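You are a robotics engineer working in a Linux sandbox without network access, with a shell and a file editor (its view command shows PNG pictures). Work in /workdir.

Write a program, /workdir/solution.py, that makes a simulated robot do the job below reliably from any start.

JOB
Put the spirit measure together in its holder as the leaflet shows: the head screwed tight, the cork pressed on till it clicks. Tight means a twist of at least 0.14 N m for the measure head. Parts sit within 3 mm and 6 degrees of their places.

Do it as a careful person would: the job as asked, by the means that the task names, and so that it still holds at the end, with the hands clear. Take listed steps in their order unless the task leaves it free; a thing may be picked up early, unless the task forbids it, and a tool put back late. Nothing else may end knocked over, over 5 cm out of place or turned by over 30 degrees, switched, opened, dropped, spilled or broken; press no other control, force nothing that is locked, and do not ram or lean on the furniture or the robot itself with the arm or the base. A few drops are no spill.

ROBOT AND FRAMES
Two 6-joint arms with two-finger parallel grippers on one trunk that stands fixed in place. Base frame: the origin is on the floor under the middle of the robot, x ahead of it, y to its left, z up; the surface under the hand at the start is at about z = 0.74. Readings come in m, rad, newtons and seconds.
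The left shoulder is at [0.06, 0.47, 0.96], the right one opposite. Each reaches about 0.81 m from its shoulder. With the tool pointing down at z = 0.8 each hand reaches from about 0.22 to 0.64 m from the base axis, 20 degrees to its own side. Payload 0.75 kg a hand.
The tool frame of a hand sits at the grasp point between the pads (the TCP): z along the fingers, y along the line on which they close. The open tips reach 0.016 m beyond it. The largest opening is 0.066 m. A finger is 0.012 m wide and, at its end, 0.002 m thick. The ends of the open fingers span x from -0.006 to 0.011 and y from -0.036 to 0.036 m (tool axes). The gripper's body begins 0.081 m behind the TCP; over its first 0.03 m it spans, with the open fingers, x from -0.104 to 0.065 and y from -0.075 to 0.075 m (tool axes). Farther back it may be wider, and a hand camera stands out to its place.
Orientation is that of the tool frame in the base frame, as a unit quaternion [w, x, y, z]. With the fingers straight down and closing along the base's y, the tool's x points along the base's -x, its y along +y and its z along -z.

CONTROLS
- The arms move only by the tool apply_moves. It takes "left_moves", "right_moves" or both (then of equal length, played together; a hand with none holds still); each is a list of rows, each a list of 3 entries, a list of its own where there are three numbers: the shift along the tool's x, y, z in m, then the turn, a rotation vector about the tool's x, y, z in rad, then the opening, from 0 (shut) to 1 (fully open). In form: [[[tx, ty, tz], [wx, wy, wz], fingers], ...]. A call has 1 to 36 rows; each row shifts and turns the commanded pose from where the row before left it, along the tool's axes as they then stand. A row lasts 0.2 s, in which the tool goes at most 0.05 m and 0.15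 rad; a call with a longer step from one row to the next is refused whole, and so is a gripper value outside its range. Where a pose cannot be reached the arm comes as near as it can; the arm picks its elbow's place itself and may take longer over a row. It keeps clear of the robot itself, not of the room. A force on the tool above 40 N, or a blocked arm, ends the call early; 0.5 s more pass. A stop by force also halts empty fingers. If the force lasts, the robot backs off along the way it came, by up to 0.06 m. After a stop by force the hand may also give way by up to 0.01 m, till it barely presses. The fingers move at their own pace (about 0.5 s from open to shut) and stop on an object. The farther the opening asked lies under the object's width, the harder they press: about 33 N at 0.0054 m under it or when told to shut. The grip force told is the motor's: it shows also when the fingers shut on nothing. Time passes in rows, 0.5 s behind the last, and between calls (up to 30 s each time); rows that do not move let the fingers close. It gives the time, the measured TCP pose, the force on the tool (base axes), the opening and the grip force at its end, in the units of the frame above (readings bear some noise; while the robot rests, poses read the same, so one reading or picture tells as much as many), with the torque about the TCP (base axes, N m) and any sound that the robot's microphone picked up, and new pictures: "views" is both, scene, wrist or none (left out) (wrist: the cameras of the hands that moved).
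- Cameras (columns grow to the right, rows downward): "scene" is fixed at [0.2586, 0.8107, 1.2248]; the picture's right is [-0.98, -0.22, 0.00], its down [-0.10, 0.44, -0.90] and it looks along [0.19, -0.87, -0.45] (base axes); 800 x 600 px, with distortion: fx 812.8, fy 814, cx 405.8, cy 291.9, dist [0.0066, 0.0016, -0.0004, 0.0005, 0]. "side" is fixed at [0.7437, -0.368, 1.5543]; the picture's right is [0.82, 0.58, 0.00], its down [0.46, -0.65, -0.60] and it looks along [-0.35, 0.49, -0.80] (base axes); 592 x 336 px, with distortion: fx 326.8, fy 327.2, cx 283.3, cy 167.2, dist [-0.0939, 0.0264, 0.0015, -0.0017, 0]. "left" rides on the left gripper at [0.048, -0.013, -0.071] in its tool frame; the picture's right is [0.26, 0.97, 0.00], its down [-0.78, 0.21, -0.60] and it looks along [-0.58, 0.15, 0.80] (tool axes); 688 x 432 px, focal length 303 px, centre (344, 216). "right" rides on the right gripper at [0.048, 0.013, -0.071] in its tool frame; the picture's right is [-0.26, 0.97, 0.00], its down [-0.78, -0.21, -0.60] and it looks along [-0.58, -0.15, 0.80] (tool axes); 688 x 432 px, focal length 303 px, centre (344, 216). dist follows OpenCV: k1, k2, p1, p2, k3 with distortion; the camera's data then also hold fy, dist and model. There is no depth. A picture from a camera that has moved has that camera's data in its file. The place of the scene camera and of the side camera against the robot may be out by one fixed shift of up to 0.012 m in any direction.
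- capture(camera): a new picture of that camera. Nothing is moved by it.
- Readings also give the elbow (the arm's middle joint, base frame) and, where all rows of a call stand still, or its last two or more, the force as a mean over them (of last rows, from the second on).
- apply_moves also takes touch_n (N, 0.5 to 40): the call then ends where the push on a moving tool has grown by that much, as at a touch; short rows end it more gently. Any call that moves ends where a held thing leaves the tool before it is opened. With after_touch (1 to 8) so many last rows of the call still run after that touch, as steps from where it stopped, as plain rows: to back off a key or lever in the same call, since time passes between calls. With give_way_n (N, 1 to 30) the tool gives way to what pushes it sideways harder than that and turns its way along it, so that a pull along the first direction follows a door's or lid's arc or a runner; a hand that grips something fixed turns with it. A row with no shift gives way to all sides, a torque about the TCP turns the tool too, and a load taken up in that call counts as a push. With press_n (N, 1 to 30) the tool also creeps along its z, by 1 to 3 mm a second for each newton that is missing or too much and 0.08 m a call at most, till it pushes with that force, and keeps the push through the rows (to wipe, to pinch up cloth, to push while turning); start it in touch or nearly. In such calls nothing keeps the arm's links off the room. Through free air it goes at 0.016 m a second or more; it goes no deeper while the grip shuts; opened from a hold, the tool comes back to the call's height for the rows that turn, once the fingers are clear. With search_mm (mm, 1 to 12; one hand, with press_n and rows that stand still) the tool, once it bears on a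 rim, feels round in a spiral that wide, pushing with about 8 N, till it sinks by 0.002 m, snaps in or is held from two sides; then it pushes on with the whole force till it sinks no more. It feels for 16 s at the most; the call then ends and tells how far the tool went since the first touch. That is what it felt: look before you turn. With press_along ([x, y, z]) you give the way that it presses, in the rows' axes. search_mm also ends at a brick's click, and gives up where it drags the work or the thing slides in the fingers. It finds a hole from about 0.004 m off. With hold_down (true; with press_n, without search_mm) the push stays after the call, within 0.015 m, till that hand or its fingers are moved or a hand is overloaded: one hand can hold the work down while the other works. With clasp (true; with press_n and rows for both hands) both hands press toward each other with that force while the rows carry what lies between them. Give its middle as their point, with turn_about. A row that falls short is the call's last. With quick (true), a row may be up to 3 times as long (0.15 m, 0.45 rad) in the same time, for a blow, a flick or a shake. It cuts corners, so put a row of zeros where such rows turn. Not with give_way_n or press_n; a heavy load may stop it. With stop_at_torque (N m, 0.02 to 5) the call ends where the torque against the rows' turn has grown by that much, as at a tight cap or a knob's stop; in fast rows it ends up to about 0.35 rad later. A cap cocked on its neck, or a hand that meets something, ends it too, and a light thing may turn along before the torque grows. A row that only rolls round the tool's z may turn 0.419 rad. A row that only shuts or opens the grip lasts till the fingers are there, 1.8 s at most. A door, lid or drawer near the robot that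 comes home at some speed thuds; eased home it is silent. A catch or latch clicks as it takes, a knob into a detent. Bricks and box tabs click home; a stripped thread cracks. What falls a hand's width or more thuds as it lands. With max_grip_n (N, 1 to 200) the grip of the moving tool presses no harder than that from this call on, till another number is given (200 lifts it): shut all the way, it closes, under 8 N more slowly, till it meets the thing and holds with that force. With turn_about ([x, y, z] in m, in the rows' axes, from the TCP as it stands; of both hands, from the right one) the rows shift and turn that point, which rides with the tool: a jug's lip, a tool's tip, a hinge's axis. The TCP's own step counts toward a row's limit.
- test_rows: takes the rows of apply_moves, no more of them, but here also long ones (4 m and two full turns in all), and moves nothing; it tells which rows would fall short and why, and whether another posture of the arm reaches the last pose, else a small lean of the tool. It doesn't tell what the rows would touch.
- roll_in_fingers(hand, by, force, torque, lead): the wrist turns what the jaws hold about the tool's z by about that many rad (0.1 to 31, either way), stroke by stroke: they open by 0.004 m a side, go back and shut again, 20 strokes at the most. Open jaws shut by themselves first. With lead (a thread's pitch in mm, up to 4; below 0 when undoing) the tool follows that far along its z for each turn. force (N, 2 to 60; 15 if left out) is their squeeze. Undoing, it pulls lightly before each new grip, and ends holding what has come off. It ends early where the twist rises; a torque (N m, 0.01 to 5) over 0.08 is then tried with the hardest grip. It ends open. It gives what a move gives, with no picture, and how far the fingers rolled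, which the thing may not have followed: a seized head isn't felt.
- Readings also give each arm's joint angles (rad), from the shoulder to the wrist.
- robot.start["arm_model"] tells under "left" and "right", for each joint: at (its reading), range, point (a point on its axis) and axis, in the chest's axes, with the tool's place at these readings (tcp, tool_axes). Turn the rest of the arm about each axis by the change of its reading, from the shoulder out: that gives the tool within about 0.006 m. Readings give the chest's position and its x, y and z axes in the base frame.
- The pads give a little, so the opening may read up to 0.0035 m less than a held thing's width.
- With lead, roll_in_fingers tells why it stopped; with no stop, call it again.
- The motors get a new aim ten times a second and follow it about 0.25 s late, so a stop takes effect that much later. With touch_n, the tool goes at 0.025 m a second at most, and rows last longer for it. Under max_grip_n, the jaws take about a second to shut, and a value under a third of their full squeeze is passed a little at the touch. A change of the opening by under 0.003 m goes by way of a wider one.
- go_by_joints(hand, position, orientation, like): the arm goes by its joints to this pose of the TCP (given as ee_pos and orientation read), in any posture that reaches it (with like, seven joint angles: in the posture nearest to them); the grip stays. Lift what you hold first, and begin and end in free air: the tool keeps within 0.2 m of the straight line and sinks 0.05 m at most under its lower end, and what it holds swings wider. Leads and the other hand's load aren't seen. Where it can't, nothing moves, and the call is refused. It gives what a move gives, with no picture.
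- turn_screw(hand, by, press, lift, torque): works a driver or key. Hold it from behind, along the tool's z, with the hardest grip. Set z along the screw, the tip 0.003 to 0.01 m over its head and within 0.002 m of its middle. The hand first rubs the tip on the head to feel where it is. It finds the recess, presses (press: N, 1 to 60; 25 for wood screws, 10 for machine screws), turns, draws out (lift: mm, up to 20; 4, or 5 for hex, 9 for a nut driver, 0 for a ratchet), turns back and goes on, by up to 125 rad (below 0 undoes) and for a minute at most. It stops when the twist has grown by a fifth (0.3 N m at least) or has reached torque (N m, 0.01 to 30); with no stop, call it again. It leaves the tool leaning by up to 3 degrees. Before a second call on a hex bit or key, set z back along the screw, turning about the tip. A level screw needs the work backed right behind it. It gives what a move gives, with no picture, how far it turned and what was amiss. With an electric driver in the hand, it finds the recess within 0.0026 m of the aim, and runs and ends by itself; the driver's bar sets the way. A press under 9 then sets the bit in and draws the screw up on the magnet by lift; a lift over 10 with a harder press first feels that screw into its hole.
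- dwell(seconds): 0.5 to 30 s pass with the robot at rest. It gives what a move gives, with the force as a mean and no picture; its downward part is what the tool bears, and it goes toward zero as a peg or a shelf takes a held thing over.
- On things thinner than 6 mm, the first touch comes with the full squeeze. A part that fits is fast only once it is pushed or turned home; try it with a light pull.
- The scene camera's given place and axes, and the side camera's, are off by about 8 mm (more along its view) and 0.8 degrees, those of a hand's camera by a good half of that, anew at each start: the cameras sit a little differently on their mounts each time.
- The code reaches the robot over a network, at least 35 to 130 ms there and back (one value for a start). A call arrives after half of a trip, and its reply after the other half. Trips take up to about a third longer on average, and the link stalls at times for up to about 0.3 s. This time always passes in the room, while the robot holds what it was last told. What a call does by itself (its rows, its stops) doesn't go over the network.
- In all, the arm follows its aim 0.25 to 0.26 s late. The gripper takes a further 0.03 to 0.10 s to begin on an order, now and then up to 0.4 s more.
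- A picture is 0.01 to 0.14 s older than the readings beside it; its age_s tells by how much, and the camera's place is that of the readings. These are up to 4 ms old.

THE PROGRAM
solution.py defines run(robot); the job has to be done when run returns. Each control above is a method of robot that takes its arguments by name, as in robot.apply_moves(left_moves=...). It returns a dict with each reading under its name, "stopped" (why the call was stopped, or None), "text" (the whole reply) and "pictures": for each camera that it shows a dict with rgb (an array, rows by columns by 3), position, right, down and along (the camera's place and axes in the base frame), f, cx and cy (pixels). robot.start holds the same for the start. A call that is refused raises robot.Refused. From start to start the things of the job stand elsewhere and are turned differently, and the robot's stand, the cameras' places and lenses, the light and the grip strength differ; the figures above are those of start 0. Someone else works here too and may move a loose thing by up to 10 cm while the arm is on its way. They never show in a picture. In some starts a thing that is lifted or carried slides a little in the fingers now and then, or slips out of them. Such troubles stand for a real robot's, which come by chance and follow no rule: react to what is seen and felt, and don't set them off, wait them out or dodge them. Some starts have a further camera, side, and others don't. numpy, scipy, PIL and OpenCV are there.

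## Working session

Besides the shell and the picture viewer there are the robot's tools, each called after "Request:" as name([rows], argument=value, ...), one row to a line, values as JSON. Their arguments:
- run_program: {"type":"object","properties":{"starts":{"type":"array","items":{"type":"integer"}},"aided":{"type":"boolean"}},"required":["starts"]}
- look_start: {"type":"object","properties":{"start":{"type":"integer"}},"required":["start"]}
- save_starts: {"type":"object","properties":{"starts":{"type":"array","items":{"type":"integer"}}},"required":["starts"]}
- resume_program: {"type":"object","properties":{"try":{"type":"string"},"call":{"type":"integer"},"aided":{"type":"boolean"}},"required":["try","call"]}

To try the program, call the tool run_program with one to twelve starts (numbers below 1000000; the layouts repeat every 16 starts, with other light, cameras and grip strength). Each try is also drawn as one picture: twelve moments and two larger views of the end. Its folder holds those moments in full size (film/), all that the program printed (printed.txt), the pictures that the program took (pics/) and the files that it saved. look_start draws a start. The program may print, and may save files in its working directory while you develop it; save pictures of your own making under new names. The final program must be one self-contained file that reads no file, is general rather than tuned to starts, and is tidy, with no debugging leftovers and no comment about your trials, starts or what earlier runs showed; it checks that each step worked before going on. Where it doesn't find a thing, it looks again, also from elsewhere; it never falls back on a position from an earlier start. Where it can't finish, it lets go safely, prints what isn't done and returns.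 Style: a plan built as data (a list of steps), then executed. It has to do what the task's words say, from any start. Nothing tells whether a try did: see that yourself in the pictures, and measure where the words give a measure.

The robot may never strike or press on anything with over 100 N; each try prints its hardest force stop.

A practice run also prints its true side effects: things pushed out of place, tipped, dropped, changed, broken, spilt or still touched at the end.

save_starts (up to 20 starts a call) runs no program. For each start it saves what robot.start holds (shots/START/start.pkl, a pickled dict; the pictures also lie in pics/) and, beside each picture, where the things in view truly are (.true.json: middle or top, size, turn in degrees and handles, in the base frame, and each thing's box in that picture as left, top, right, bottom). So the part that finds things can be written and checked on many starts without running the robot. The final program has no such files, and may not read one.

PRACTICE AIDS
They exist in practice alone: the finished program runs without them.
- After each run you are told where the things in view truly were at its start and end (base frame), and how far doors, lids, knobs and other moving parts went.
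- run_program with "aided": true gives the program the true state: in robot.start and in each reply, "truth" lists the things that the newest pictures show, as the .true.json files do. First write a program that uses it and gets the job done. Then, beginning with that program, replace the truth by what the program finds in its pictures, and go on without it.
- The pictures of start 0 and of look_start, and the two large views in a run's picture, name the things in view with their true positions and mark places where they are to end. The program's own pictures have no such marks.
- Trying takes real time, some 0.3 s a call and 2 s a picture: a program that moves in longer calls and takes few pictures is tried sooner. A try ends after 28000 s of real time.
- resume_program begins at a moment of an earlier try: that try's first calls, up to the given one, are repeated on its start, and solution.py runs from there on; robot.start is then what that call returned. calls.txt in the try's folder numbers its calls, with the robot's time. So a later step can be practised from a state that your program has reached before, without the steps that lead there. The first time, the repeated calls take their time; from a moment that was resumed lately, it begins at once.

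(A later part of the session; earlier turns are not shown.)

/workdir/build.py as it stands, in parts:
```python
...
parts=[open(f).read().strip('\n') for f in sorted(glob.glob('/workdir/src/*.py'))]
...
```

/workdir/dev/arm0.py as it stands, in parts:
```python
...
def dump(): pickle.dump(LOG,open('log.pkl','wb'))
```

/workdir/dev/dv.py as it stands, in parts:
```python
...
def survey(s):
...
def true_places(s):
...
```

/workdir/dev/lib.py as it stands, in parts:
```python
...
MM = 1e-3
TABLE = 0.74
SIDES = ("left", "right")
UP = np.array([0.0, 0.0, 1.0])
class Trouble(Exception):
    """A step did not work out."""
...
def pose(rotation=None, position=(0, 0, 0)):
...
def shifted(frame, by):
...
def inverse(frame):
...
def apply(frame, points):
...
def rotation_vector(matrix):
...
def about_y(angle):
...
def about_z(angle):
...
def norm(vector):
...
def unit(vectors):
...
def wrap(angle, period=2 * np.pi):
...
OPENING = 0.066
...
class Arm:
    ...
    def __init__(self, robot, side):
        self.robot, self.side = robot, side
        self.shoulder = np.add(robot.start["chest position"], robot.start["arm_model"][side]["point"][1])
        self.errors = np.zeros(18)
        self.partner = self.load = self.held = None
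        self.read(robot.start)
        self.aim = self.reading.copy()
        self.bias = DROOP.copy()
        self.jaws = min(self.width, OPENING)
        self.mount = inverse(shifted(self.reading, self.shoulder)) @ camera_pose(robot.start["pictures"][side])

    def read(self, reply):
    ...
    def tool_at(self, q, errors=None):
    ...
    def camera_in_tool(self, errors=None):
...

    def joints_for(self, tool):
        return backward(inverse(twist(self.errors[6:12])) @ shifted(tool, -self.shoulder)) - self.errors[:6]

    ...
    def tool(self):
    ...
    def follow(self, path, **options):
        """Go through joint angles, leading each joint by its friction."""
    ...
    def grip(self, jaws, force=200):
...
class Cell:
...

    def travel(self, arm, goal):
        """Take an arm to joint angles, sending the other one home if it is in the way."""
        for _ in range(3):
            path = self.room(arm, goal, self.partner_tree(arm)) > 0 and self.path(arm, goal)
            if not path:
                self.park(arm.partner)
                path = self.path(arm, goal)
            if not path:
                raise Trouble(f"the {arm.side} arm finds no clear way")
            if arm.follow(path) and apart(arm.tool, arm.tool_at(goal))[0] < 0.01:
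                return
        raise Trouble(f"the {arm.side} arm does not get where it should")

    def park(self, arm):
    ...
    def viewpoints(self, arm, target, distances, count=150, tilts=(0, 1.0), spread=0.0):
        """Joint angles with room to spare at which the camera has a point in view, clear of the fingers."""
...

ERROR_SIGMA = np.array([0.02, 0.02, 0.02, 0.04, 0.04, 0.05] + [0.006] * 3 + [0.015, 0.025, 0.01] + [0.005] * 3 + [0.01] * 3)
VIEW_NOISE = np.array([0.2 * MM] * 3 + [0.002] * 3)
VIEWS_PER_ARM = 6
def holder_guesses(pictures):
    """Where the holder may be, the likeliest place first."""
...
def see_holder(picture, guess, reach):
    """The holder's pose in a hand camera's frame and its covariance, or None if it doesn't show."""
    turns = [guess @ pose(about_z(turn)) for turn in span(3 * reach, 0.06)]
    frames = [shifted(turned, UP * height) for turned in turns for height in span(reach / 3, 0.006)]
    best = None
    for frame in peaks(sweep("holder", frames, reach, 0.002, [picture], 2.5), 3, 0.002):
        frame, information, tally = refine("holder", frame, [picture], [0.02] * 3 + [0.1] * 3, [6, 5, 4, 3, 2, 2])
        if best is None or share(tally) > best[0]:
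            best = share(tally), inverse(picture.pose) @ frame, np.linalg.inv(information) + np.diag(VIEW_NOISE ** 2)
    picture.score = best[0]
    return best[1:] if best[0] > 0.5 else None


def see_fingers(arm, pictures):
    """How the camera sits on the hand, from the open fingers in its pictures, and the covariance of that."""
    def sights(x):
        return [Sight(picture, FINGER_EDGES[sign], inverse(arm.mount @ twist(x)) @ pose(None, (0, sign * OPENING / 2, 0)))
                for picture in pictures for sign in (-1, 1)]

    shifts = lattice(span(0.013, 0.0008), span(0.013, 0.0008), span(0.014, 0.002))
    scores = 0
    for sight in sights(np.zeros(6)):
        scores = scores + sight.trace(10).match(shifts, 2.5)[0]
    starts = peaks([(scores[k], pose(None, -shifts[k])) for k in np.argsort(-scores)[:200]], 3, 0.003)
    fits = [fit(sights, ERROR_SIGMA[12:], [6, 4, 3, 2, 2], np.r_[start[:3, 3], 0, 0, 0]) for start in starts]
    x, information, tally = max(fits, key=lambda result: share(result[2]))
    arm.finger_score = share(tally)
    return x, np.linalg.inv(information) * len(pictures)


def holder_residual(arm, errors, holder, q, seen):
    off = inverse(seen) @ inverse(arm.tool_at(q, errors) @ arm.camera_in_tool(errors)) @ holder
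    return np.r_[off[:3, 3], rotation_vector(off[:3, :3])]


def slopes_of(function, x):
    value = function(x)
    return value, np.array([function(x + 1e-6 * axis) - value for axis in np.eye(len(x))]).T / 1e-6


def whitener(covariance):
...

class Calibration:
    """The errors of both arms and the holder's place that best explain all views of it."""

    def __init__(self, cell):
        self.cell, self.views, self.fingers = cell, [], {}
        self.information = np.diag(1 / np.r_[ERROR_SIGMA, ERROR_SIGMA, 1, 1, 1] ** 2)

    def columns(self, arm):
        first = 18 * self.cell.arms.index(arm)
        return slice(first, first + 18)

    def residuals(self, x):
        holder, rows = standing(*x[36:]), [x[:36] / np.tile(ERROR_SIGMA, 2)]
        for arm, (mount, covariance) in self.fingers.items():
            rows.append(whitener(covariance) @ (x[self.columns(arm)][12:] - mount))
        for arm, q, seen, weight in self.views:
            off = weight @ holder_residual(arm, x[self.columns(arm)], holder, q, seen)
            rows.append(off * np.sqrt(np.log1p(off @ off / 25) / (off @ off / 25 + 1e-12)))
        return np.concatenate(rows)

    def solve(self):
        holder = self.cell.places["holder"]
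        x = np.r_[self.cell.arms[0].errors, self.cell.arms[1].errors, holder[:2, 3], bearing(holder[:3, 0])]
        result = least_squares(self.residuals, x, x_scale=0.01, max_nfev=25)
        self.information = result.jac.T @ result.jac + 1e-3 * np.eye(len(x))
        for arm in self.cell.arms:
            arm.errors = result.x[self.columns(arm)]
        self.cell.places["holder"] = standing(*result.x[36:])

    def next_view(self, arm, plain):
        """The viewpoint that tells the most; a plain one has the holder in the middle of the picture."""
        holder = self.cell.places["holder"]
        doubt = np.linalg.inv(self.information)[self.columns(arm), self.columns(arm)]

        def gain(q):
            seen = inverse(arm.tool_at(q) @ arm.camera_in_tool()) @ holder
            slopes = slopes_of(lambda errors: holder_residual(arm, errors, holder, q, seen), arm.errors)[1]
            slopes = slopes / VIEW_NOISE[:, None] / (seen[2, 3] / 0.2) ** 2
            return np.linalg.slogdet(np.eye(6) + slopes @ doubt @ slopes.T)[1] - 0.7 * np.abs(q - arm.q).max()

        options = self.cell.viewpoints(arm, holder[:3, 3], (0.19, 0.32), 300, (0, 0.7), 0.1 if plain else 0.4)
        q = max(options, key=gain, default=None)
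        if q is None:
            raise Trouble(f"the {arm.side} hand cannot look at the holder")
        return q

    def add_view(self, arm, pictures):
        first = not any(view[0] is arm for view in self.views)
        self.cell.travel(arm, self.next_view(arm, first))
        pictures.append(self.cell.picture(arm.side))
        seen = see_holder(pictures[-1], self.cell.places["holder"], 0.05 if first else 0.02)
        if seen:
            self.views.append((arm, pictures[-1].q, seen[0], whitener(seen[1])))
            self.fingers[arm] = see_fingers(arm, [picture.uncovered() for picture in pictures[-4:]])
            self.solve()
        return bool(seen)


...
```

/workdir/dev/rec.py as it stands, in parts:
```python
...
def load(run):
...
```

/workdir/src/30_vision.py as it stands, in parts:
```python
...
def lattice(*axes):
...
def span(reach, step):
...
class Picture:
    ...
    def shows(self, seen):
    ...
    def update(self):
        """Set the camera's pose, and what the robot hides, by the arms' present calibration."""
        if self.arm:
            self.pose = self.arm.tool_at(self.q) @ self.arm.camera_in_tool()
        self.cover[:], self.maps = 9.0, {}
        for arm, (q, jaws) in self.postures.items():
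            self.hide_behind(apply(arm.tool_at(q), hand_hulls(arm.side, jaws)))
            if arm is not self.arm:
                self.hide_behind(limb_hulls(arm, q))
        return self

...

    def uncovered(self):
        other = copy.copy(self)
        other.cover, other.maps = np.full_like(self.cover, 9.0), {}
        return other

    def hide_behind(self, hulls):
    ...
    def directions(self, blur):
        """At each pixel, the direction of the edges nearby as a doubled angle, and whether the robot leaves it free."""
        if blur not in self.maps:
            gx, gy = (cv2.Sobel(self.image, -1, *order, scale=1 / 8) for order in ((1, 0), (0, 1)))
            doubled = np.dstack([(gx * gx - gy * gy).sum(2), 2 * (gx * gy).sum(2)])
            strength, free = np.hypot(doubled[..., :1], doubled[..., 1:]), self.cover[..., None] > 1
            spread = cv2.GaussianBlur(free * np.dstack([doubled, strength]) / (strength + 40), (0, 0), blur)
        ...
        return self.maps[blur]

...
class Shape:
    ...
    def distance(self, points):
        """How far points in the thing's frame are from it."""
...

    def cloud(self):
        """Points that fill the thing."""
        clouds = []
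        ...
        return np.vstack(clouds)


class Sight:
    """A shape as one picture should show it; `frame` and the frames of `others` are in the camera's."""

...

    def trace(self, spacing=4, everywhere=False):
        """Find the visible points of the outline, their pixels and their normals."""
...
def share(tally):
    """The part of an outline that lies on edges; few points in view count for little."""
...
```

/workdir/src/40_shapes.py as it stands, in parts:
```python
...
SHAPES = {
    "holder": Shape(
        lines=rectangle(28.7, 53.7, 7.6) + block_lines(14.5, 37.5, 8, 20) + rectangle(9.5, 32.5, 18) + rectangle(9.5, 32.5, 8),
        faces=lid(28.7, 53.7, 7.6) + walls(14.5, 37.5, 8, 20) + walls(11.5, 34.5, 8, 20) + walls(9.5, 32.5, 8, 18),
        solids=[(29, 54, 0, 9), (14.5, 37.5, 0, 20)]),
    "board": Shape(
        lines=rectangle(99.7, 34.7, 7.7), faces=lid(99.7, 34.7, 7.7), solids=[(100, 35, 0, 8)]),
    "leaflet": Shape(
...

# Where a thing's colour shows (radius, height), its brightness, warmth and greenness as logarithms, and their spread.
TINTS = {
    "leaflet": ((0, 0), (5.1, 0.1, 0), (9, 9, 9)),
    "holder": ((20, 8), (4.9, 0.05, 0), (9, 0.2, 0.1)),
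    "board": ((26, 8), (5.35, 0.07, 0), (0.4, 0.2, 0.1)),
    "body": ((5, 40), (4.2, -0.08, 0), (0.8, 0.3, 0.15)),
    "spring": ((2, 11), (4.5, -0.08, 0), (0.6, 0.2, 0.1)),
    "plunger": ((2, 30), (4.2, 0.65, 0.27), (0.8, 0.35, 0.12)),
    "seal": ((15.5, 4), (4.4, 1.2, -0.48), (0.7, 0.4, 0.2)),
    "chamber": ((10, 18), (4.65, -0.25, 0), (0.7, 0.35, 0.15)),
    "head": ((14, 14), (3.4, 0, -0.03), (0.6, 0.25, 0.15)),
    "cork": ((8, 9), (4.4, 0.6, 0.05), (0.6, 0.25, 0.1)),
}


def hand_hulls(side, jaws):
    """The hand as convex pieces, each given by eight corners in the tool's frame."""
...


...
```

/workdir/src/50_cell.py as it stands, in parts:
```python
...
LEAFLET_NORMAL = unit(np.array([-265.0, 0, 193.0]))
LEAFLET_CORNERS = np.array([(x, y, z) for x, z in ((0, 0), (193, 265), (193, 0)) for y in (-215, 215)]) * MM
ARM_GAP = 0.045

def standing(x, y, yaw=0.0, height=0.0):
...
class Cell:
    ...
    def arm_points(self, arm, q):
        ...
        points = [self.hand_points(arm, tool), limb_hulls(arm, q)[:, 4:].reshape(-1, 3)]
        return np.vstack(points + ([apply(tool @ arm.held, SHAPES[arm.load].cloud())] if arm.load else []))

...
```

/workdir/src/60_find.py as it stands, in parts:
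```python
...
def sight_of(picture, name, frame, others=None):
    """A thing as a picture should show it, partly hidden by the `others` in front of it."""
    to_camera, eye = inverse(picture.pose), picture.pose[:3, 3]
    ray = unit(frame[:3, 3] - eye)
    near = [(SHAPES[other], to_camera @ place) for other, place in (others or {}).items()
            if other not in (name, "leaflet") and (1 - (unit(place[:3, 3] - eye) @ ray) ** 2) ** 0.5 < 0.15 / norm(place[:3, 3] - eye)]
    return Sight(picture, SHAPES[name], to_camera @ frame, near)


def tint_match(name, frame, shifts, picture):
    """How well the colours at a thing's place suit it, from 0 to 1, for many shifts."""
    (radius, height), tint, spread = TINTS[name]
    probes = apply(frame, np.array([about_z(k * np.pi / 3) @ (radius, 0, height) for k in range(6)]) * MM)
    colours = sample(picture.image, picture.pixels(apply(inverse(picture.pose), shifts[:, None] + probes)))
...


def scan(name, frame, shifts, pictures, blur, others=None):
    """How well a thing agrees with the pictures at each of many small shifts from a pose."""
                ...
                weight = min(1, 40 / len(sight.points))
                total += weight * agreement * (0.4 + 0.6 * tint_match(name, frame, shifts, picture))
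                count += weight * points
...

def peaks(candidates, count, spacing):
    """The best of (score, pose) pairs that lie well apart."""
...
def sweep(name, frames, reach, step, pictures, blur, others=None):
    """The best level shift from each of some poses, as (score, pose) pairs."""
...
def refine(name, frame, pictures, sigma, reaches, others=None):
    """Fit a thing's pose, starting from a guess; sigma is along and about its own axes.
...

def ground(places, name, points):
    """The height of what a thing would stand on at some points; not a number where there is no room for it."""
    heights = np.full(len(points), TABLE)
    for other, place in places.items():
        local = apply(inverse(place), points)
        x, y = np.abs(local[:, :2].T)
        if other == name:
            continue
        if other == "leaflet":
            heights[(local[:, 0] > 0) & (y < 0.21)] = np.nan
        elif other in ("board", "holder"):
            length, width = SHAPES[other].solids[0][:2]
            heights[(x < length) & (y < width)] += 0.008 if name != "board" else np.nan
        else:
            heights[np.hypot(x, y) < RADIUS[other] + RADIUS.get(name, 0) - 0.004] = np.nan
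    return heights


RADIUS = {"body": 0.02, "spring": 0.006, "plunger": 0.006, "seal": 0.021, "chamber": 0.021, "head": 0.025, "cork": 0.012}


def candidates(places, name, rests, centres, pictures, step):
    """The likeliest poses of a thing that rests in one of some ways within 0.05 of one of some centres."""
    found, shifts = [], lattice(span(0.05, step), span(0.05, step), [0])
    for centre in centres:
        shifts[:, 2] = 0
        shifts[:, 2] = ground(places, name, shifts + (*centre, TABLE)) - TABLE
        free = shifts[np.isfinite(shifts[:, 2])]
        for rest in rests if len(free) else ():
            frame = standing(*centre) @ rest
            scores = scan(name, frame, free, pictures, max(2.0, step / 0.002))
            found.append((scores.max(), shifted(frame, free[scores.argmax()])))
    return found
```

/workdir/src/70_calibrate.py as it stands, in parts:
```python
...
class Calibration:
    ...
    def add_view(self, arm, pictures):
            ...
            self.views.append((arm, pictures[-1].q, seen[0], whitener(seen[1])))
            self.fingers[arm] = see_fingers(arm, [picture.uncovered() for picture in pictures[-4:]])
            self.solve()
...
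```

```bash
cd /workdir && python - <<'E'
p='/workdir/src/30_vision.py'; s=open(p).read()
s=s.replace('''    def uncovered(self):
        other = copy.copy(self)
        other.cover, other.maps = np.full_like(self.cover, 9.0), {}
        return other
''','''    def masked(self, hulls=(), robot=True):
        """The same picture with more of it hidden, or with the robot in plain view."""
        other = copy.copy(self)
        other.cover, other.maps = np.where(robot, self.cover, np.float32(9)), {}
        other.hide_behind(hulls)
        return other
''')
s=s.replace("free = np.hypot(doubled[..., :1], doubled[..., 1:]), self.cover[..., None] > 1","free = np.hypot(doubled[..., :1], doubled[..., 1:]), self.cover[..., None] > 8")
open(p,'w').write(s)
p='/workdir/src/40_shapes.py'; s=open(p).read()
i=s.index("# Where a thing's colour"); j=s.index("def hand_hulls")
s=s[:i]+'''# Where a thing's colour shows (radius, height), its brightness, warmth and greenness as logarithms, and their spread.
TINTS = {
    "board": ((26, 8), (5.35, 0.07, 0), (0.4, 0.2, 0.1)),
    "spring": ((2, 11), (4.5, -0.05, 0), (0.6, 0.18, 0.1)),
    "plunger": ((2, 30), (4.2, 0.65, 0.27), (0.8, 0.35, 0.12)),
    "seal": ((15.5, 4), (4.4, 1.2, -0.48), (0.7, 0.4, 0.2)),
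    "chamber": ((10, 18), (4.65, -0.25, 0), (0.7, 0.35, 0.15)),
    "head": ((14, 14), (3.4, 0, -0.03), (0.6, 0.25, 0.15)),
    "cork": ((8, 9), (4.4, 0.6, 0.05), (0.6, 0.25, 0.1)),
}
RADIUS = {"body": 0.02, "spring": 0.006, "plunger": 0.006, "seal": 0.021, "chamber": 0.021, "head": 0.025, "cork": 0.012}
HEIGHT = {name: max(solid[-1] for solid in SHAPES[name].solids) for name in RADIUS}
PEG_SPACING, PEG_HEIGHT = 0.061, 0.018


'''+s[j:]
s=s.replace("solids=[(100, 35, 0, 8)]),","solids=[(100, 35, 0, 8), (72, 8, 0, 21)]),")
open(p,'w').write(s)
p='/workdir/src/50_cell.py'; s=open(p).read()
s=s.replace("LEAFLET_CORNERS = np.array([(x, y, z) for x, z in ((0, 0), (193, 265), (193, 0)) for y in (-215, 215)]) * MM\n","")
open(p,'w').write(s)
p='/workdir/src/60_find.py'; s=open(p).read()
s=s.replace("""    to_camera, eye = inverse(picture.pose), picture.pose[:3, 3]
    ray = unit(frame[:3, 3] - eye)
""","""    to_camera, eye = inverse(picture.pose), picture.pose[:3, 3]
    ray = unit(frame[:3, 3] - eye)
""")
i=s.index("            if other not in (name"); j=s.index("    return Sight(picture, SHAPES[name]")
s=s[:i]+"""            if other != name and other in RADIUS and norm(place[:3, 3] - eye - ray * (ray @ (place[:3, 3] - eye))) < 0.14]
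"""+s[j:]
s=s.replace("""    (radius, height), tint, spread = TINTS[name]
""","""    if name not in TINTS:
        return 1.0
    (radius, height), tint, spread = TINTS[name]
""")
s=s.replace("(0.4 + 0.6 * tint_match","(0.3 + 0.7 * tint_match")
i=s.index("def ground(")
s=s[:i]+'''def ground(places, name, points):
    """How high above the table a thing would stand at some points; not a number where there is no room for it."""
    heights = np.zeros(len(points))
    for other, place in places.items():
        local = apply(inverse(place), points)
        x, y = np.abs(local[:, :2].T)
        if other == name:
            continue
        if other == "leaflet":
            heights[(local[:, 0] > 0) & (y < 0.21)] = np.nan
        elif other in RADIUS:
            level = points * (1, 1, 0) + UP * middle(other, place)[2]
            heights[SHAPES[other].distance(apply(inverse(place), level)) < min(RADIUS.get(name, 0) - 0.004, 0.008)] = np.nan
        else:
            length, width, _, top = SHAPES[other].solids[0]
            on_peg = (other == "board") & (np.hypot(wrap(x, PEG_SPACING), y) < 0.012) & (x < length)
            heights[(x < length) & (y < width)] += 0.008 if name in RADIUS else np.nan
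            heights[on_peg] += PEG_HEIGHT - top if name == "seal" else np.nan
    return heights


def middle(name, frame):
    return frame[:3, 3] + frame[:3, 2] * HEIGHT.get(name, 0) / 2


def silhouettes(places):
    """Convex pieces that cover the leaflet and the parts."""
    hulls = [apply(frame, cloud) for name, frame in places.items() if name in RADIUS for cloud in SHAPES[name].clouds]
    if "leaflet" in places:
        for u, v in lattice(np.arange(4), np.arange(-3, 3)):
            hulls.append(apply(places["leaflet"], lattice([u, u + 1], [v, v + 1]) @ [[48.3, 0, 66.3], [0, 70, 0]] * MM))
    return hulls


def freedom(name):
    """How far a fit may shift and turn a thing that stands somewhere."""
    return [0.005] * 3 + [0.01, 0.01, 1e-4 if name in RADIUS and name != "body" else 0.1]


def judge(name, frame, pictures, places):
    """Fit a thing in each picture that shows it well. Gives (picture, pose, information, share) for each."""
    verdicts = []
    for picture in pictures:
        sight = sight_of(picture, name, frame, places).trace()
        whole = len(sight_of(picture, name, frame).trace(everywhere=True).points)
        if len(sight.points) > max(12, whole * (0.55 if name in RADIUS else 0.25)):
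            start = sweep(name, [frame], 0.004, 0.001, [picture], 1.5, places)[0][1]
            fitted, information, tally = refine(name, start, [picture], freedom(name), [4, 3, 2, 2], places)
            tint = np.mean(tint_match(name, fitted, np.zeros((1, 3)), picture))
            verdicts.append((picture, fitted, information, share(tally) * min(1, 0.5 + tint)))
    return verdicts


def upright_rests(name):
    turns = {"leaflet": span(0.36, 0.06), "board": np.arange(15) * np.pi / 15, "body": np.arange(4) * np.pi / 4}
    return [pose(about_z(turn)) for turn in turns.get(name, [0])]


def search(name, rests, centres, pictures, places):
    """The likeliest poses of a thing that rests in one of some ways within 0.05 of one of some centres."""
    others = {other: frame for other, frame in places.items() if other != name}
    views = [picture.masked(silhouettes(others)) for picture in pictures]
    step = {"leaflet": 0.007, "board": 0.007, "body": 0.004, "head": 0.004, "seal": 0.004}.get(name, 0.0025)
    found, shifts = [], lattice(span(0.05, step), span(0.05, step), [0])
    for centre in centres:
        shifts[:, 2] = ground(others, name, shifts + (*centre, 0))
        free = shifts[np.isfinite(shifts[:, 2])]
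        for rest in rests if len(free) else ():
            frame = standing(*centre) @ rest
            scores = scan(name, frame, free, views, max(2.0, step / 0.002))
            found.append((scores.max(), shifted(frame, free[scores.argmax()])))
    best = []
    for frame in peaks(found, 3, 0.02):
        turns = span(0.8, 0.1) if name == "body" else span(0.12, 0.03) if name not in RADIUS else [0]
        frames = [pose(about_z(turn) @ frame[:3, :3], frame[:3, 3]) for turn in turns]
        best.append(max(sweep(name, frames, 0.008, 0.002, views, 2.0), key=lambda pair: pair[0]))
    return sorted(best, key=lambda pair: -pair[0])
'''
open(p,'w').write(s)
p='/workdir/src/30_vision.py'; s=open(p).read()
i=s.index("    def cloud(self)"); j=s.index("class Sight")
s=s[:i]+'''    @functools.cached_property
    def clouds(self):
        """Points round each of the solids."""
        clouds = []
        for *half, bottom, top in self.solids:
            level = (lattice([-1, 1], np.linspace(-1, 1, 7)) * half if len(half) == 2 else
                     np.array([about_z(angle)[:2, 0] for angle in np.arange(12) * np.pi / 6]) * half)
            clouds.append(np.vstack([np.c_[level, np.full(len(level), z)] for z in np.linspace(bottom, top, 3)]))
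        return clouds


'''+s[j:]
open(p,'w').write(s)
p='/workdir/src/50_cell.py'; s=open(p).read()
s=s.replace("([apply(tool @ arm.held, SHAPES[arm.load].cloud())] if arm.load else []))","([apply(tool @ arm.held, cloud) for cloud in SHAPES[arm.load].clouds] if arm.load else []))")
open(p,'w').write(s)
p='/workdir/src/70_calibrate.py'; s=open(p).read()
s=s.replace("picture.uncovered()","picture.masked(robot=False)")
open(p,'w').write(s)
E
python build.py; cd dev; cat > t6.py <<'E'
from dv import *
import sys
ims=[]
for s in map(int,sys.argv[1:]):
    c,P=survey(s); T=true_places(s); P=[P[2],P[8]]+P[12:20]; pl=dict(c.places); t0=time.time(); out=[]
    C=lattice(np.arange(.3,.75,.1),np.arange(-.45,.5,.1))
    for n in ('leaflet','board','seal','cork','head','plunger','chamber','body','spring'):
        B=search(n,upright_rests(n),lattice([.62,.72],span(.3,.1)) if n=='leaflet' else C,P,pl)
        J=[np.mean([v[3] for v in judge(n,b,P,pl)] or [0]) for _,b in B[:2]]
        pl[n]=B[0][1]; e=norm(pl[n][:2,3]-T[n][:2,3])*1e3 if n in T else -1
        out.append(f'{n[:4]} {B[0][0]*100:.0f}/{B[1][0]*100:.0f} j{J[0]*100:.0f}/{J[1]*100:.0f}'+(f' {e:.0f}!!' if e>17 else ''))
    print(s,' | '.join(out),'%.0fs'%(time.time()-t0),flush=True)
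E
export OMP_NUM_THREADS=1; (python t6.py 0 1 2 3 4 5 6 7 > /tmp/a.txt &  python t6.py 8 9 10 11 12 13 14 15 > /tmp/b.txt; wait); cat /tmp/a.txt /tmp/b.txt
```

```text
1032 lines
0 leaf 47/34 j68/48 | boar 45/34 j66/44 | seal 39/9 j72/17 | cork 39/7 j76/12 | head 30/8 j70/22 | plun 27/7 j59/13 | cham 29/11 j63/21 | body 28/16 j70/24 | spri 15/9 j55/21 16s
1 leaf 45/40 j64/67 | boar 39/29 j71/54 | seal 45/9 j75/16 | cork 36/8 j72/14 | head 30/5 j59/17 | plun 28/7 j67/34 | cham 36/10 j65/17 | body 30/18 j55/16 | spri 11/9 j54/14 17s
2 leaf 44/34 j70/41 | boar 52/0 j80/16 | seal 47/8 j54/16 | cork 40/7 j76/6 | head 30/7 j57/13 | plun 30/7 j62/15 | cham 37/9 j67/14 | body 28/24 j52/27 | spri 13/11 j50/11 15s
3 leaf 44/37 j67/67 | boar 55/26 j84/30 | seal 44/10 j61/16 | cork 33/4 j71/10 | head 29/11 j60/22 | plun 29/4 j63/10 | cham 15/14 j17/51 946!! | body 27/22 j59/23 92!! | spri 14/7 j50/13 15s
4 leaf 41/41 j65/59 | boar 53/0 j83/16 | seal 41/8 j44/12 | cork 35/5 j62/6 | head 27/6 j52/18 | plun 24/3 j58/12 | cham 31/13 j55/15 | body 31/19 j56/19 | spri 11/10 j14/48 427!! 18s
5 leaf 44/32 j73/52 | boar 53/35 j87/68 | seal 46/8 j57/11 | cork 35/8 j78/11 | head 30/5 j58/17 | plun 33/5 j67/9 | cham 27/13 j58/16 | body 29/21 j47/19 | spri 14/7 j41/15 16s
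6 leaf 50/34 j81/71 | boar 50/34 j72/55 | seal 31/9 j61/17 | cork 41/6 j78/12 | head 33/10 j60/18 | plun 30/5 j64/16 | cham 33/13 j63/17 | body 33/15 j55/26 | spri 14/7 j48/19 17s
7 leaf 45/40 j67/64 | boar 51/19 j78/32 | seal 43/13 j60/33 | cork 35/6 j65/10 | head 15/6 j32/7 | plun 26/4 j57/9 | cham 39/14 j65/15 | body 27/21 j49/16 | spri 11/10 j44/18 17s
8 leaf 43/34 j72/55 | boar 40/29 j58/64 | seal 45/8 j68/16 | cork 37/7 j71/9 | head 24/11 j50/0 | plun 31/7 j57/17 | cham 36/8 j62/21 | body 32/19 j61/0 55!! | spri 14/9 j50/21 15s
9 leaf 44/40 j66/53 | boar 40/31 j81/28 | seal 43/16 j61/38 | cork 36/6 j59/9 | head 29/10 j50/23 | plun 32/5 j61/11 | cham 33/13 j57/13 | body 36/25 j54/14 | spri 8/8 j15/30 188!! 16s
10 leaf 46/38 j61/60 | boar 50/35 j86/60 | seal 42/8 j64/14 | cork 23/6 j44/12 | head 28/9 j60/18 | plun 23/5 j70/12 | cham 20/13 j55/18 | body 29/19 j61/16 | spri 12/9 j48/14 16s
11 leaf 46/43 j61/59 | boar 44/27 j79/24 | seal 42/12 j68/33 | cork 39/6 j76/6 | head 27/7 j54/24 | plun 27/4 j62/8 | cham 40/13 j71/19 | body 33/27 j52/17 | spri 13/12 j45/17 15s
12 leaf 42/32 j69/41 | boar 35/15 j71/21 | seal 41/7 j53/12 | cork 30/5 j66/13 | head 28/9 j56/18 | plun 15/6 j41/14 | cham 25/12 j58/24 | body 28/20 j58/22 | spri 15/7 j51/10 17s
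13 leaf 46/41 j67/53 | boar 47/0 j59/23 | seal 36/10 j44/25 | cork 38/5 j77/8 | head 30/6 j53/10 | plun 22/4 j51/9 | cham 31/15 j60/15 | body 32/21 j52/22 | spri 8/7 j40/11 17s
14 leaf 45/40 j68/47 | boar 52/37 j84/59 | seal 41/20 j54/51 | cork 41/6 j73/12 | head 23/13 j52/30 | plun 19/4 j41/12 | cham 34/11 j58/23 | body 31/18 j52/18 | spri 14/5 j47/13 18s
15 leaf 48/39 j73/51 | boar 48/28 j77/45 | seal 50/8 j71/14 | cork 34/6 j72/12 | head 28/7 j59/16 | plun 34/6 j50/13 | cham 18/14 j53/16 | body 30/18 j59/24 | spri 10/9 j47/19 18s
```

```bash
cd /workdir && cat > build.py <<'E'
import glob,sys,re
parts=[open(f).read().strip('\n') for f in sorted(glob.glob('/workdir/src/*.py'))]
text='\n\n\n'.join(parts)+'\n'
hooks='''

def log(*a): pass
def keep(*a,**k): pass
'''
open('/workdir/dev/lib.py','w').write(text+hooks)
if len(sys.argv)>1:
    if sys.argv[1]!='final': text+=hooks+'\n\n'+open(sys.argv[1]).read()
    else: text=''.join(l for l in text.splitlines(True) if not l.rstrip().endswith('#D'))
    open('/workdir/solution.py','w').write(text)
print(len(text.split('\n')),'lines')
E
python - <<'E'
p='/workdir/src/60_find.py'; s=open(p).read()
s=s.replace("for frame in peaks(found, 3, 0.02):","for frame in peaks(found, 6, 0.02):")
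i=s.index("        best.append(max(sweep(name, frames")
s=s[:i]+'''        frame = max(sweep(name, frames, 0.008, 0.002, views, 2.0), key=lambda pair: pair[0])[1]
        verdicts = judge(name, frame, pictures, others)
        best.append((sum(verdict[3] for verdict in verdicts) / (len(verdicts) + 0.3), frame))
    return max(best, key=lambda pair: pair[0], default=(0, None))
'''
s=s.replace('"""The likeliest poses of a thing that rests in one of some ways within 0.05 of one of some centres."""','"""The score and the pose of the likeliest place within 0.05 of some centres, for a thing that rests in one of some ways."""')
open(p,'w').write(s)

p='/workdir/src/70_calibrate.py'; s=open(p).read()
i=s.index("def holder_residual"); j=s.index("def slopes_of")
s=s[:i]+'''def mismatch(camera, place, seen):
    off = inverse(camera @ seen) @ place
    return np.r_[off[:3, 3], rotation_vector(off[:3, :3])]


'''+s[j:]
i=s.index("class Calibration"); j=s.index("    def next_view")
s=s[:i]+'''class Calibration:
    """The errors of both arms, and the places of the things, that best explain all views of them."""

    def __init__(self, cell):
        self.cell, self.views, self.fingers = cell, [], {}
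        self.information = np.diag(1 / np.tile(ERROR_SIGMA, 2) ** 2)

    def columns(self, arm):
        first = 18 * self.cell.arms.index(arm)
        return slice(first, first + 18)

    def places(self, x):
        names = dict.fromkeys(view[1] for view in self.views)
        return {name: pose(about_z(turn) @ self.cell.places[name][:3, :3], self.cell.places[name][:3, 3] + (dx, dy, 0))
                for name, (dx, dy, turn) in zip(names, x[36:].reshape(-1, 3))}

    def residuals(self, x):
        places, rows = self.places(x), [x[:36] / np.tile(ERROR_SIGMA, 2), x[36:]]
        for arm, (mount, covariance) in self.fingers.items():
            rows.append(whitener(covariance) @ (x[self.columns(arm)][12:] - mount))
        cameras = {p: p.arm.camera_at(p.q, x[self.columns(p.arm)]) for p in {view[0] for view in self.views}}
        for picture, name, seen, weight in self.views:
            off = weight @ mismatch(cameras[picture], places[name], seen)
            rows.append(off * np.sqrt(np.log1p(off @ off / 16) / (off @ off / 16 + 1e-12)))
        return np.concatenate(rows)

    def solve(self):
        x = np.r_[self.cell.arms[0].errors, self.cell.arms[1].errors, np.zeros(3 * len({view[1] for view in self.views}))]
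        result = least_squares(self.residuals, x, x_scale=0.01, max_nfev=12, ftol=1e-3)
        self.information = result.jac.T @ result.jac
        for arm in self.cell.arms:
            arm.errors = result.x[self.columns(arm)]
        self.cell.places.update(self.places(result.x))

    def add_landmark(self, name, pictures):
        """Take in the views of a thing that stands on the table; its turn counts for nothing, its size for little."""
        for picture, frame, information, score in judge(name, self.cell.places[name], pictures, self.cell.places):
            if score > 0.4:
                eye = inverse(frame) @ picture.pose[:, 3]
                covariance = np.eye(6)
                covariance[:3, :3] = np.linalg.inv(information)[:3, :3] + np.outer(eye[:3], eye[:3]) * 0.02 ** 2
                covariance[:3, :3] += np.eye(3) * (0.4 * MM) ** 2
                self.views.append((picture, name, inverse(picture.pose) @ frame, whitener(covariance)))

'''+s[j:]
s=s.replace('''            seen = inverse(arm.tool_at(q) @ arm.camera_in_tool()) @ holder
            slopes = slopes_of(lambda errors: holder_residual(arm, errors, holder, q, seen), arm.errors)[1]
''','''            seen = inverse(arm.camera_at(q)) @ holder
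            slopes = slopes_of(lambda errors: mismatch(arm.camera_at(q, errors), holder, seen), arm.errors)
''')
s=s.replace("    return value, np.array([function","    return np.array([function")
i=s.index("    def add_view")
s=s[:i]+'''    def views_of(self, arm):
        return [view[0] for view in self.views if view[0].arm is arm]

    def add_view(self, arm):
        first = not self.views_of(arm)
        self.cell.travel(arm, self.next_view(arm, first))
        picture = self.cell.picture(arm.side)
        seen = see_holder(picture, self.cell.places["holder"], 0.05 if first else 0.02)
        if seen:
            self.views.append((picture, "holder", seen[0], whitener(seen[1])))
            self.fingers[arm] = see_fingers(arm, [view.masked(robot=False) for view in self.views_of(arm)[-4:]])
            self.solve()
            picture.update()
        return bool(seen)

    def run(self):
        """Find the holder, and look at it from all round with both hands."""
        cell = self.cell
        for arm in cell.arms:
            arm.grip(OPENING)
        fixed = [cell.picture(name, shot) for name, shot in cell.robot.start["pictures"].items() if name not in SIDES]
        for guess in holder_guesses(fixed):
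            cell.places["holder"] = guess
            arm = cell.arms[int(guess[1, 3] < 0)]
            cell.park(arm.partner)
            if any(self.add_view(arm) for _ in range(2)):
                break
        else:
            raise Trouble("the holder is not to be seen")
        for arm in (arm, arm.partner):
            cell.park(arm.partner)
            for _ in range(3 * VIEWS_PER_ARM):
                if len(self.views_of(arm)) < VIEWS_PER_ARM:
                    self.add_view(arm)
            if len(self.views_of(arm)) < VIEWS_PER_ARM:
                raise Trouble(f"the {arm.side} camera does not make out the holder")
'''
s=s.replace("    picture.score = best[0]\n","").replace("    arm.finger_score = share(tally)\n","")
s=s.replace("x, information, tally = max(fits","x, information, _ = max(fits")
s=s.replace("[0.02, 0.02, 0.02, 0.04, 0.04, 0.05] + [0.006] * 3 + [0.015, 0.025, 0.01]","[0.015, 0.015, 0.015, 0.04, 0.04, 0.04] + [0.005] * 3 + [0.008, 0.012, 0.006]")
open(p,'w').write(s)

p='/workdir/src/20_arm.py'; s=open(p).read()
s=s.replace('''    def joints_for(''','''    def camera_at(self, q, errors=None):
        return self.tool_at(q, errors) @ self.camera_in_tool(errors)

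    def joints_for(''')
open(p,'w').write(s)
p='/workdir/src/30_vision.py'; s=open(p).read()
s=s.replace("self.arm.tool_at(self.q) @ self.arm.camera_in_tool()","self.arm.camera_at(self.q)")
open(p,'w').write(s)
E
cat > src/75_survey.py <<'E'
# ---------------------------------------------------------------- looking round

SEARCH_ORDER = ("leaflet", "board", "seal", "cork", "head", "plunger", "chamber", "body", "spring")
TILES = lattice(np.arange(0.3, 0.75, 0.1), np.arange(-0.45, 0.5, 0.1))
LEAFLET_TILES = lattice([0.62, 0.72], span(0.3, 0.1))
FOUND = 0.3


def view_quality(picture, camera, spots):
    """How well a camera at some pose, as hampered as in the picture, would show some spots."""
    seen = apply(inverse(camera), spots)
    shown = picture.shows(seen) & picture.shows(seen + 0.025 * camera[2, :3])
    return shown * np.clip((0.6 - np.linalg.norm(seen, axis=1)) / 0.25, 0, 1)


def look_around(cell, tiles, pictures, most):
    """Take up to so many more pictures with each hand, until all the tiles have been seen well."""
    spots = (tiles[:, None] + lattice([-0.025, 0.025], [-0.025, 0.025])).reshape(-1, 2)
    spots = np.c_[spots, np.full(len(spots), TABLE)]
    coverage = sum((view_quality(picture, picture.pose, spots) for picture in pictures), np.zeros(len(spots)))
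    for arm in sorted(cell.arms, key=lambda arm: norm(arm.tool[:2, 3] - tiles.mean(0))):
        own = (spots[:, 1] * np.sign(arm.shoulder[1]) > -0.05) | (len(tiles) < len(TILES))
        for _ in range(most):
            wanted = own * np.clip(2.5 - coverage, 0, None) ** 2
            if wanted.mean() < 0.15:
                break
            cell.park(arm.partner)
            targets = spots[cell.random.choice(len(spots), 12, p=wanted / wanted.sum())]
            options = [q for target in targets for q in cell.viewpoints(arm, target, (0.22, 0.38), 25, (-0.3, 0.7))]
            q = max(options, default=None,
                    key=lambda q: wanted @ view_quality(arm.view, arm.camera_at(q), spots) / (6 + np.abs(q - arm.q).max()))
            if q is not None:
                cell.travel(arm, q, OPENING)
                pictures = pictures + [cell.picture(arm.side)]
                coverage += view_quality(pictures[-1], pictures[-1].pose, spots)
    return pictures


def survey(cell):
    """Calibrate the arms and find everything on the table."""
    calibration = Calibration(cell)
    calibration.run()
    for arm in cell.arms:
        arm.view = calibration.views_of(arm)[-1]
    pictures = look_around(cell, TILES, [], 5)
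    for name in SEARCH_ORDER:
        tiles = LEAFLET_TILES if name == "leaflet" else TILES
        score, frame = search(name, upright_rests(name), tiles, pictures, cell.places)
        log("search", name, score)  #D
        if score > FOUND:
            cell.places[name] = frame
    for name in cell.places:
        if name != "leaflet":
            calibration.add_landmark(name, pictures)
    calibration.solve()
    cell.surveyed = True
    for name in RADIUS:
        if name not in cell.places:
            find_again(cell, name, None)


def rests(name):
    """The ways in which a part can rest on the table, by kind."""
    lying = {"body": (0.009, 0.3), "spring": (0.0057, 0), "plunger": (0.0058, 0), "chamber": (0.021, 0), "cork": (0.0125, 0)}
    kinds = [upright_rests(name)]
    if name in lying:
        height, lean = lying[name]
        flat = pose(about_y(np.pi / 2 - lean), UP * height) @ pose(None, -UP * HEIGHT[name] / 2 * (lean == 0))
        kinds.append([pose(about_z(turn)) @ flat for turn in np.arange(18) * np.pi / 9])
    return kinds


def find_again(cell, name, near):
    """Look for a part that isn't where it was thought to be: round that place first, then all over the table."""
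    cell.places.pop(name, None)
    around = [] if near is None else [near[:2] + lattice(span(0.1, 0.1), span(0.1, 0.1))]
    for tiles in around + [TILES, TILES]:
        cell.surveyed = False
        try:
            pictures = look_around(cell, tiles, [], 3 if len(tiles) < len(TILES) else 5)
        finally:
            cell.surveyed = True
        results = [search(name, kind, tiles, pictures, cell.places) for kind in rests(name)]
        score, frame = max(results, key=lambda pair: pair[0])
        log("find again", name, [r[0] for r in results], None if frame is None else frame[:3, 2:].T)  #D
        if score > FOUND:
            cell.places[name] = frame
            return
    raise Trouble(f"the {name} is not to be seen")
E
python - <<'E'
p='/workdir/src/50_cell.py'; s=open(p).read()
s=s.replace('''    def travel(self, arm, goal):
        """Take an arm to joint angles, sending the other one home if it is in the way."""
''','''    def travel(self, arm, goal, jaws=None):
        """Take an arm to joint angles, sending the other one home if it is in the way."""
''')
s=s.replace("if arm.follow(path) and apart","if arm.follow(path, jaws=jaws) and apart")
open(p,'w').write(s)
p='/workdir/src/20_arm.py'; s=open(p).read()
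s=s.replace("self.partner = self.load = self.held = None","self.partner = self.load = self.held = self.view = None")
open(p,'w').write(s)
E
python build.py; cd dev; cat > t6.py <<'E'
from dv import *
import sys,lib
def align(A,B):
    a,b=A.mean(0),B.mean(0); th=np.arctan2(np.cross(np.c_[A-a,0*A[:,0]],np.c_[B-b,0*B[:,0]])[:,2].sum(),((A-a)*(B-b)).sum()); return (A-a)@about_z(th)[:2,:2].T+b-B,a-b
OUT={}
for s in map(int,sys.argv[1:]):
    c,P=survey(s); T=true_places(s); t0=time.time(); C=Calibration(c)
    for p in P[:12]:
        seen=see_holder(p,c.places['holder'],.01); C.views.append((p,'holder',seen[0],whitener(seen[1])))
    for a in c.arms: C.fingers[a]=see_fingers(a,[v.masked(robot=False) for v in C.views_of(a)[-4:]])
    C.solve(); [p.update() for p in P]; Q=[P[2],P[8]]+P[12:20]; out=[]
    for n in SEARCH_ORDER:
        sc,F=search(n,upright_rests(n),LEAFLET_TILES if n=='leaflet' else TILES,Q,c.places); c.places[n]=F; out.append(f'{n[:3]}{sc*100:.0f}')
    N=[n for n in RADIUS if not(n=='body' and s in(3,8))]
    def rep():
        d,o=align(np.array([c.places[n][:2,3] for n in N]),np.array([T[n][:2,3] for n in N])); return f'{(np.linalg.norm(d,axis=1)*1e3).round(1)} off {(o*1e3).round()}'
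    r0=rep()
    for n in c.places:
        if n!='leaflet': C.add_landmark(n,Q)
    C.solve(); [p.update() for p in P]
    print(s,' '.join(out),r0,'->',rep(),'%.0fs'%(time.time()-t0),flush=True)
    OUT[s]=dict(places=c.places,errors=[a.errors for a in c.arms],depth=[(n,norm(seen[:3,3])/norm((inverse(p.pose)@c.places[n])[:3,3])) for p,n,seen,w in C.views])
    pickle.dump(OUT[s],open(f'/tmp/surv{s}.pkl','wb'))
E
export OMP_NUM_THREADS=1; (python t6.py 0 1 2 3 4 5 6 7 > /tmp/a.txt 2>&1 &  python t6.py 8 9 10 11 12 13 14 15 > /tmp/b.txt 2>&1; wait); cat /tmp/a.txt /tmp/b.txt; python - <<'E'
import pickle,numpy as np
D=sum((pickle.load(open(f'/tmp/surv{s}.pkl','rb'))['depth'] for s in range(16)),[])
for n in sorted({d[0] for d in D}): print(n,np.percentile([d[1] for d in D if d[0]==n],[16,50,84]).round(3))
E
```

```text
1142 lines
0 lea70 boa63 sea64 cor72 hea64 plu56 cha59 bod61 spr52 [1.1 1.5 0.5 1.2 2.  0.5 1. ] off [ 0. -0.] -> [1.3 0.5 0.6 1.  1.3 0.3 0.7] off [ 3. -1.] 22s
1 lea65 boa61 sea60 cor68 hea54 plu62 cha60 bod54 spr52 [0.8 0.8 0.3 1.  1.3 0.6 1.7] off [1. 4.] -> [0.5 1.1 0.7 1.2 0.9 1.2 1. ] off [2. 7.] 23s
2 lea69 boa73 sea40 cor69 hea54 plu59 cha62 bod49 spr46 [0.8 1.3 0.6 1.9 2.1 2.1 1.4] off [-7.  2.] -> [0.6 0.1 1.5 2.1 0.8 1.9 1.6] off [-2.  3.] 22s
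3 lea64 boa79 sea59 cor65 hea58 plu60 cha44 bod52 spr47 [2.  1.7 3.1 1.7 2.3 1.6] off [-8.  3.] -> [0.6 1.5 1.1 1.9 2.9 0.9] off [-4.  2.] 22s
4 lea64 boa78 sea45 cor56 hea46 plu60 cha52 bod53 spr46 [1.2 0.5 2.  1.9 0.6 1.7 1.4] off [-12.   3.] -> [0.7 0.5 1.1 0.9 0.5 0.2 0.7] off [-10.   2.] 24s
5 lea69 boa82 sea51 cor69 hea55 plu64 cha55 bod43 spr35 [2.1 0.5 1.1 3.4 1.5 1.  1.8] off [-5. -1.] -> [1.2 0.7 0.5 2.3 0.8 0.8 1. ] off [ 0. -0.] 21s
6 lea75 boa67 sea49 cor72 hea54 plu60 cha48 bod51 spr45 [1.7 0.5 1.7 0.6 2.5 1.  1.4] off [-8. -6.] -> [0.9 1.  1.4 0.5 1.1 0.7 1.2] off [-6. -6.] 22s
7 lea62 boa77 sea58 cor62 hea36 plu55 cha61 bod48 spr42 [1.4 2.9 1.8 1.6 4.1 8.1 1.5] off [-6. -4.] -> [0.6 0.4 1.7 1.5 2.  4.4 1.5] off [-1. -5.] 23s
8 lea65 boa52 sea54 cor68 hea43 plu53 cha55 bod57 spr49 [1.3 0.7 1.3 1.1 2.2 2.1] off [-3. -3.] -> [0.7 0.3 1.3 1.1 1.2 1.1] off [-0. -3.] 21s
9 lea68 boa74 sea51 cor56 hea48 plu58 cha51 bod52 spr31 [ 84.1 495.6  78.4  82.8  88.1  84.   79.4] off [22. 83.] -> [ 84.9 495.3  78.8  82.3  87.4  84.5  78.5] off [22. 83.] 23s
10 lea58 boa83 sea61 cor41 hea57 plu54 cha49 bod55 spr46 [1.2 0.7 1.4 2.6 0.7 1.5 1.3] off [-2. -1.] -> [0.7 0.5 1.1 1.2 0.5 0.8 0.4] off [-1. -0.] 22s
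11 lea62 boa72 sea58 cor70 hea50 plu58 cha61 bod48 spr41 [0.7 0.5 1.1 0.1 2.3 1.3 0.3] off [-2. -2.] -> [0.5 0.5 0.6 1.5 0.7 1.5 1. ] off [-1. -2.] 22s
12 lea65 boa68 sea44 cor62 hea53 plu39 cha52 bod51 spr49 [0.7 3.  0.5 1.  1.8 3.  0.4] off [-8. -2.] -> [0.8 0.8 1.7 1.  1.4 2.6 0.4] off [-5. -1.] 22s
13 lea63 boa60 sea37 cor70 hea50 plu49 cha55 bod47 spr37 [0.7 1.3 1.8 1.9 0.8 0.8 1.3] off [-7. -2.] -> [0.4 1.7 2.1 0.8 1.3 1.4 0.6] off [-5. -1.] 23s
14 lea61 boa80 sea49 cor70 hea50 plu38 cha55 bod49 spr44 [0.4 1.1 1.6 1.8 1.8 3.2 0.5] off [-9.  2.] -> [0.2 0.3 1.1 2.  1.  2.4 0.2] off [-6.  1.] 23s
15 lea68 boa67 sea60 cor66 hea55 plu58 cha49 bod56 spr45 [0.4 1.  0.9 1.9 0.1 1.2 0.6] off [-7.  0.] -> [0.5 0.3 0.5 1.1 0.5 1.4 0.9] off [-4. -0.] 22s
board [0.994 1.002 1.006]
body [0.997 1.003 1.008]
chamber [1.002 1.008 1.013]
cork [0.996 1.002 1.008]
head [0.996 1.    1.006]
holder [0.99  0.997 1.   ]
plunger [0.996 1.003 1.008]
seal [0.996 1.004 1.018]
spring [0.992 0.996 1.001]
```

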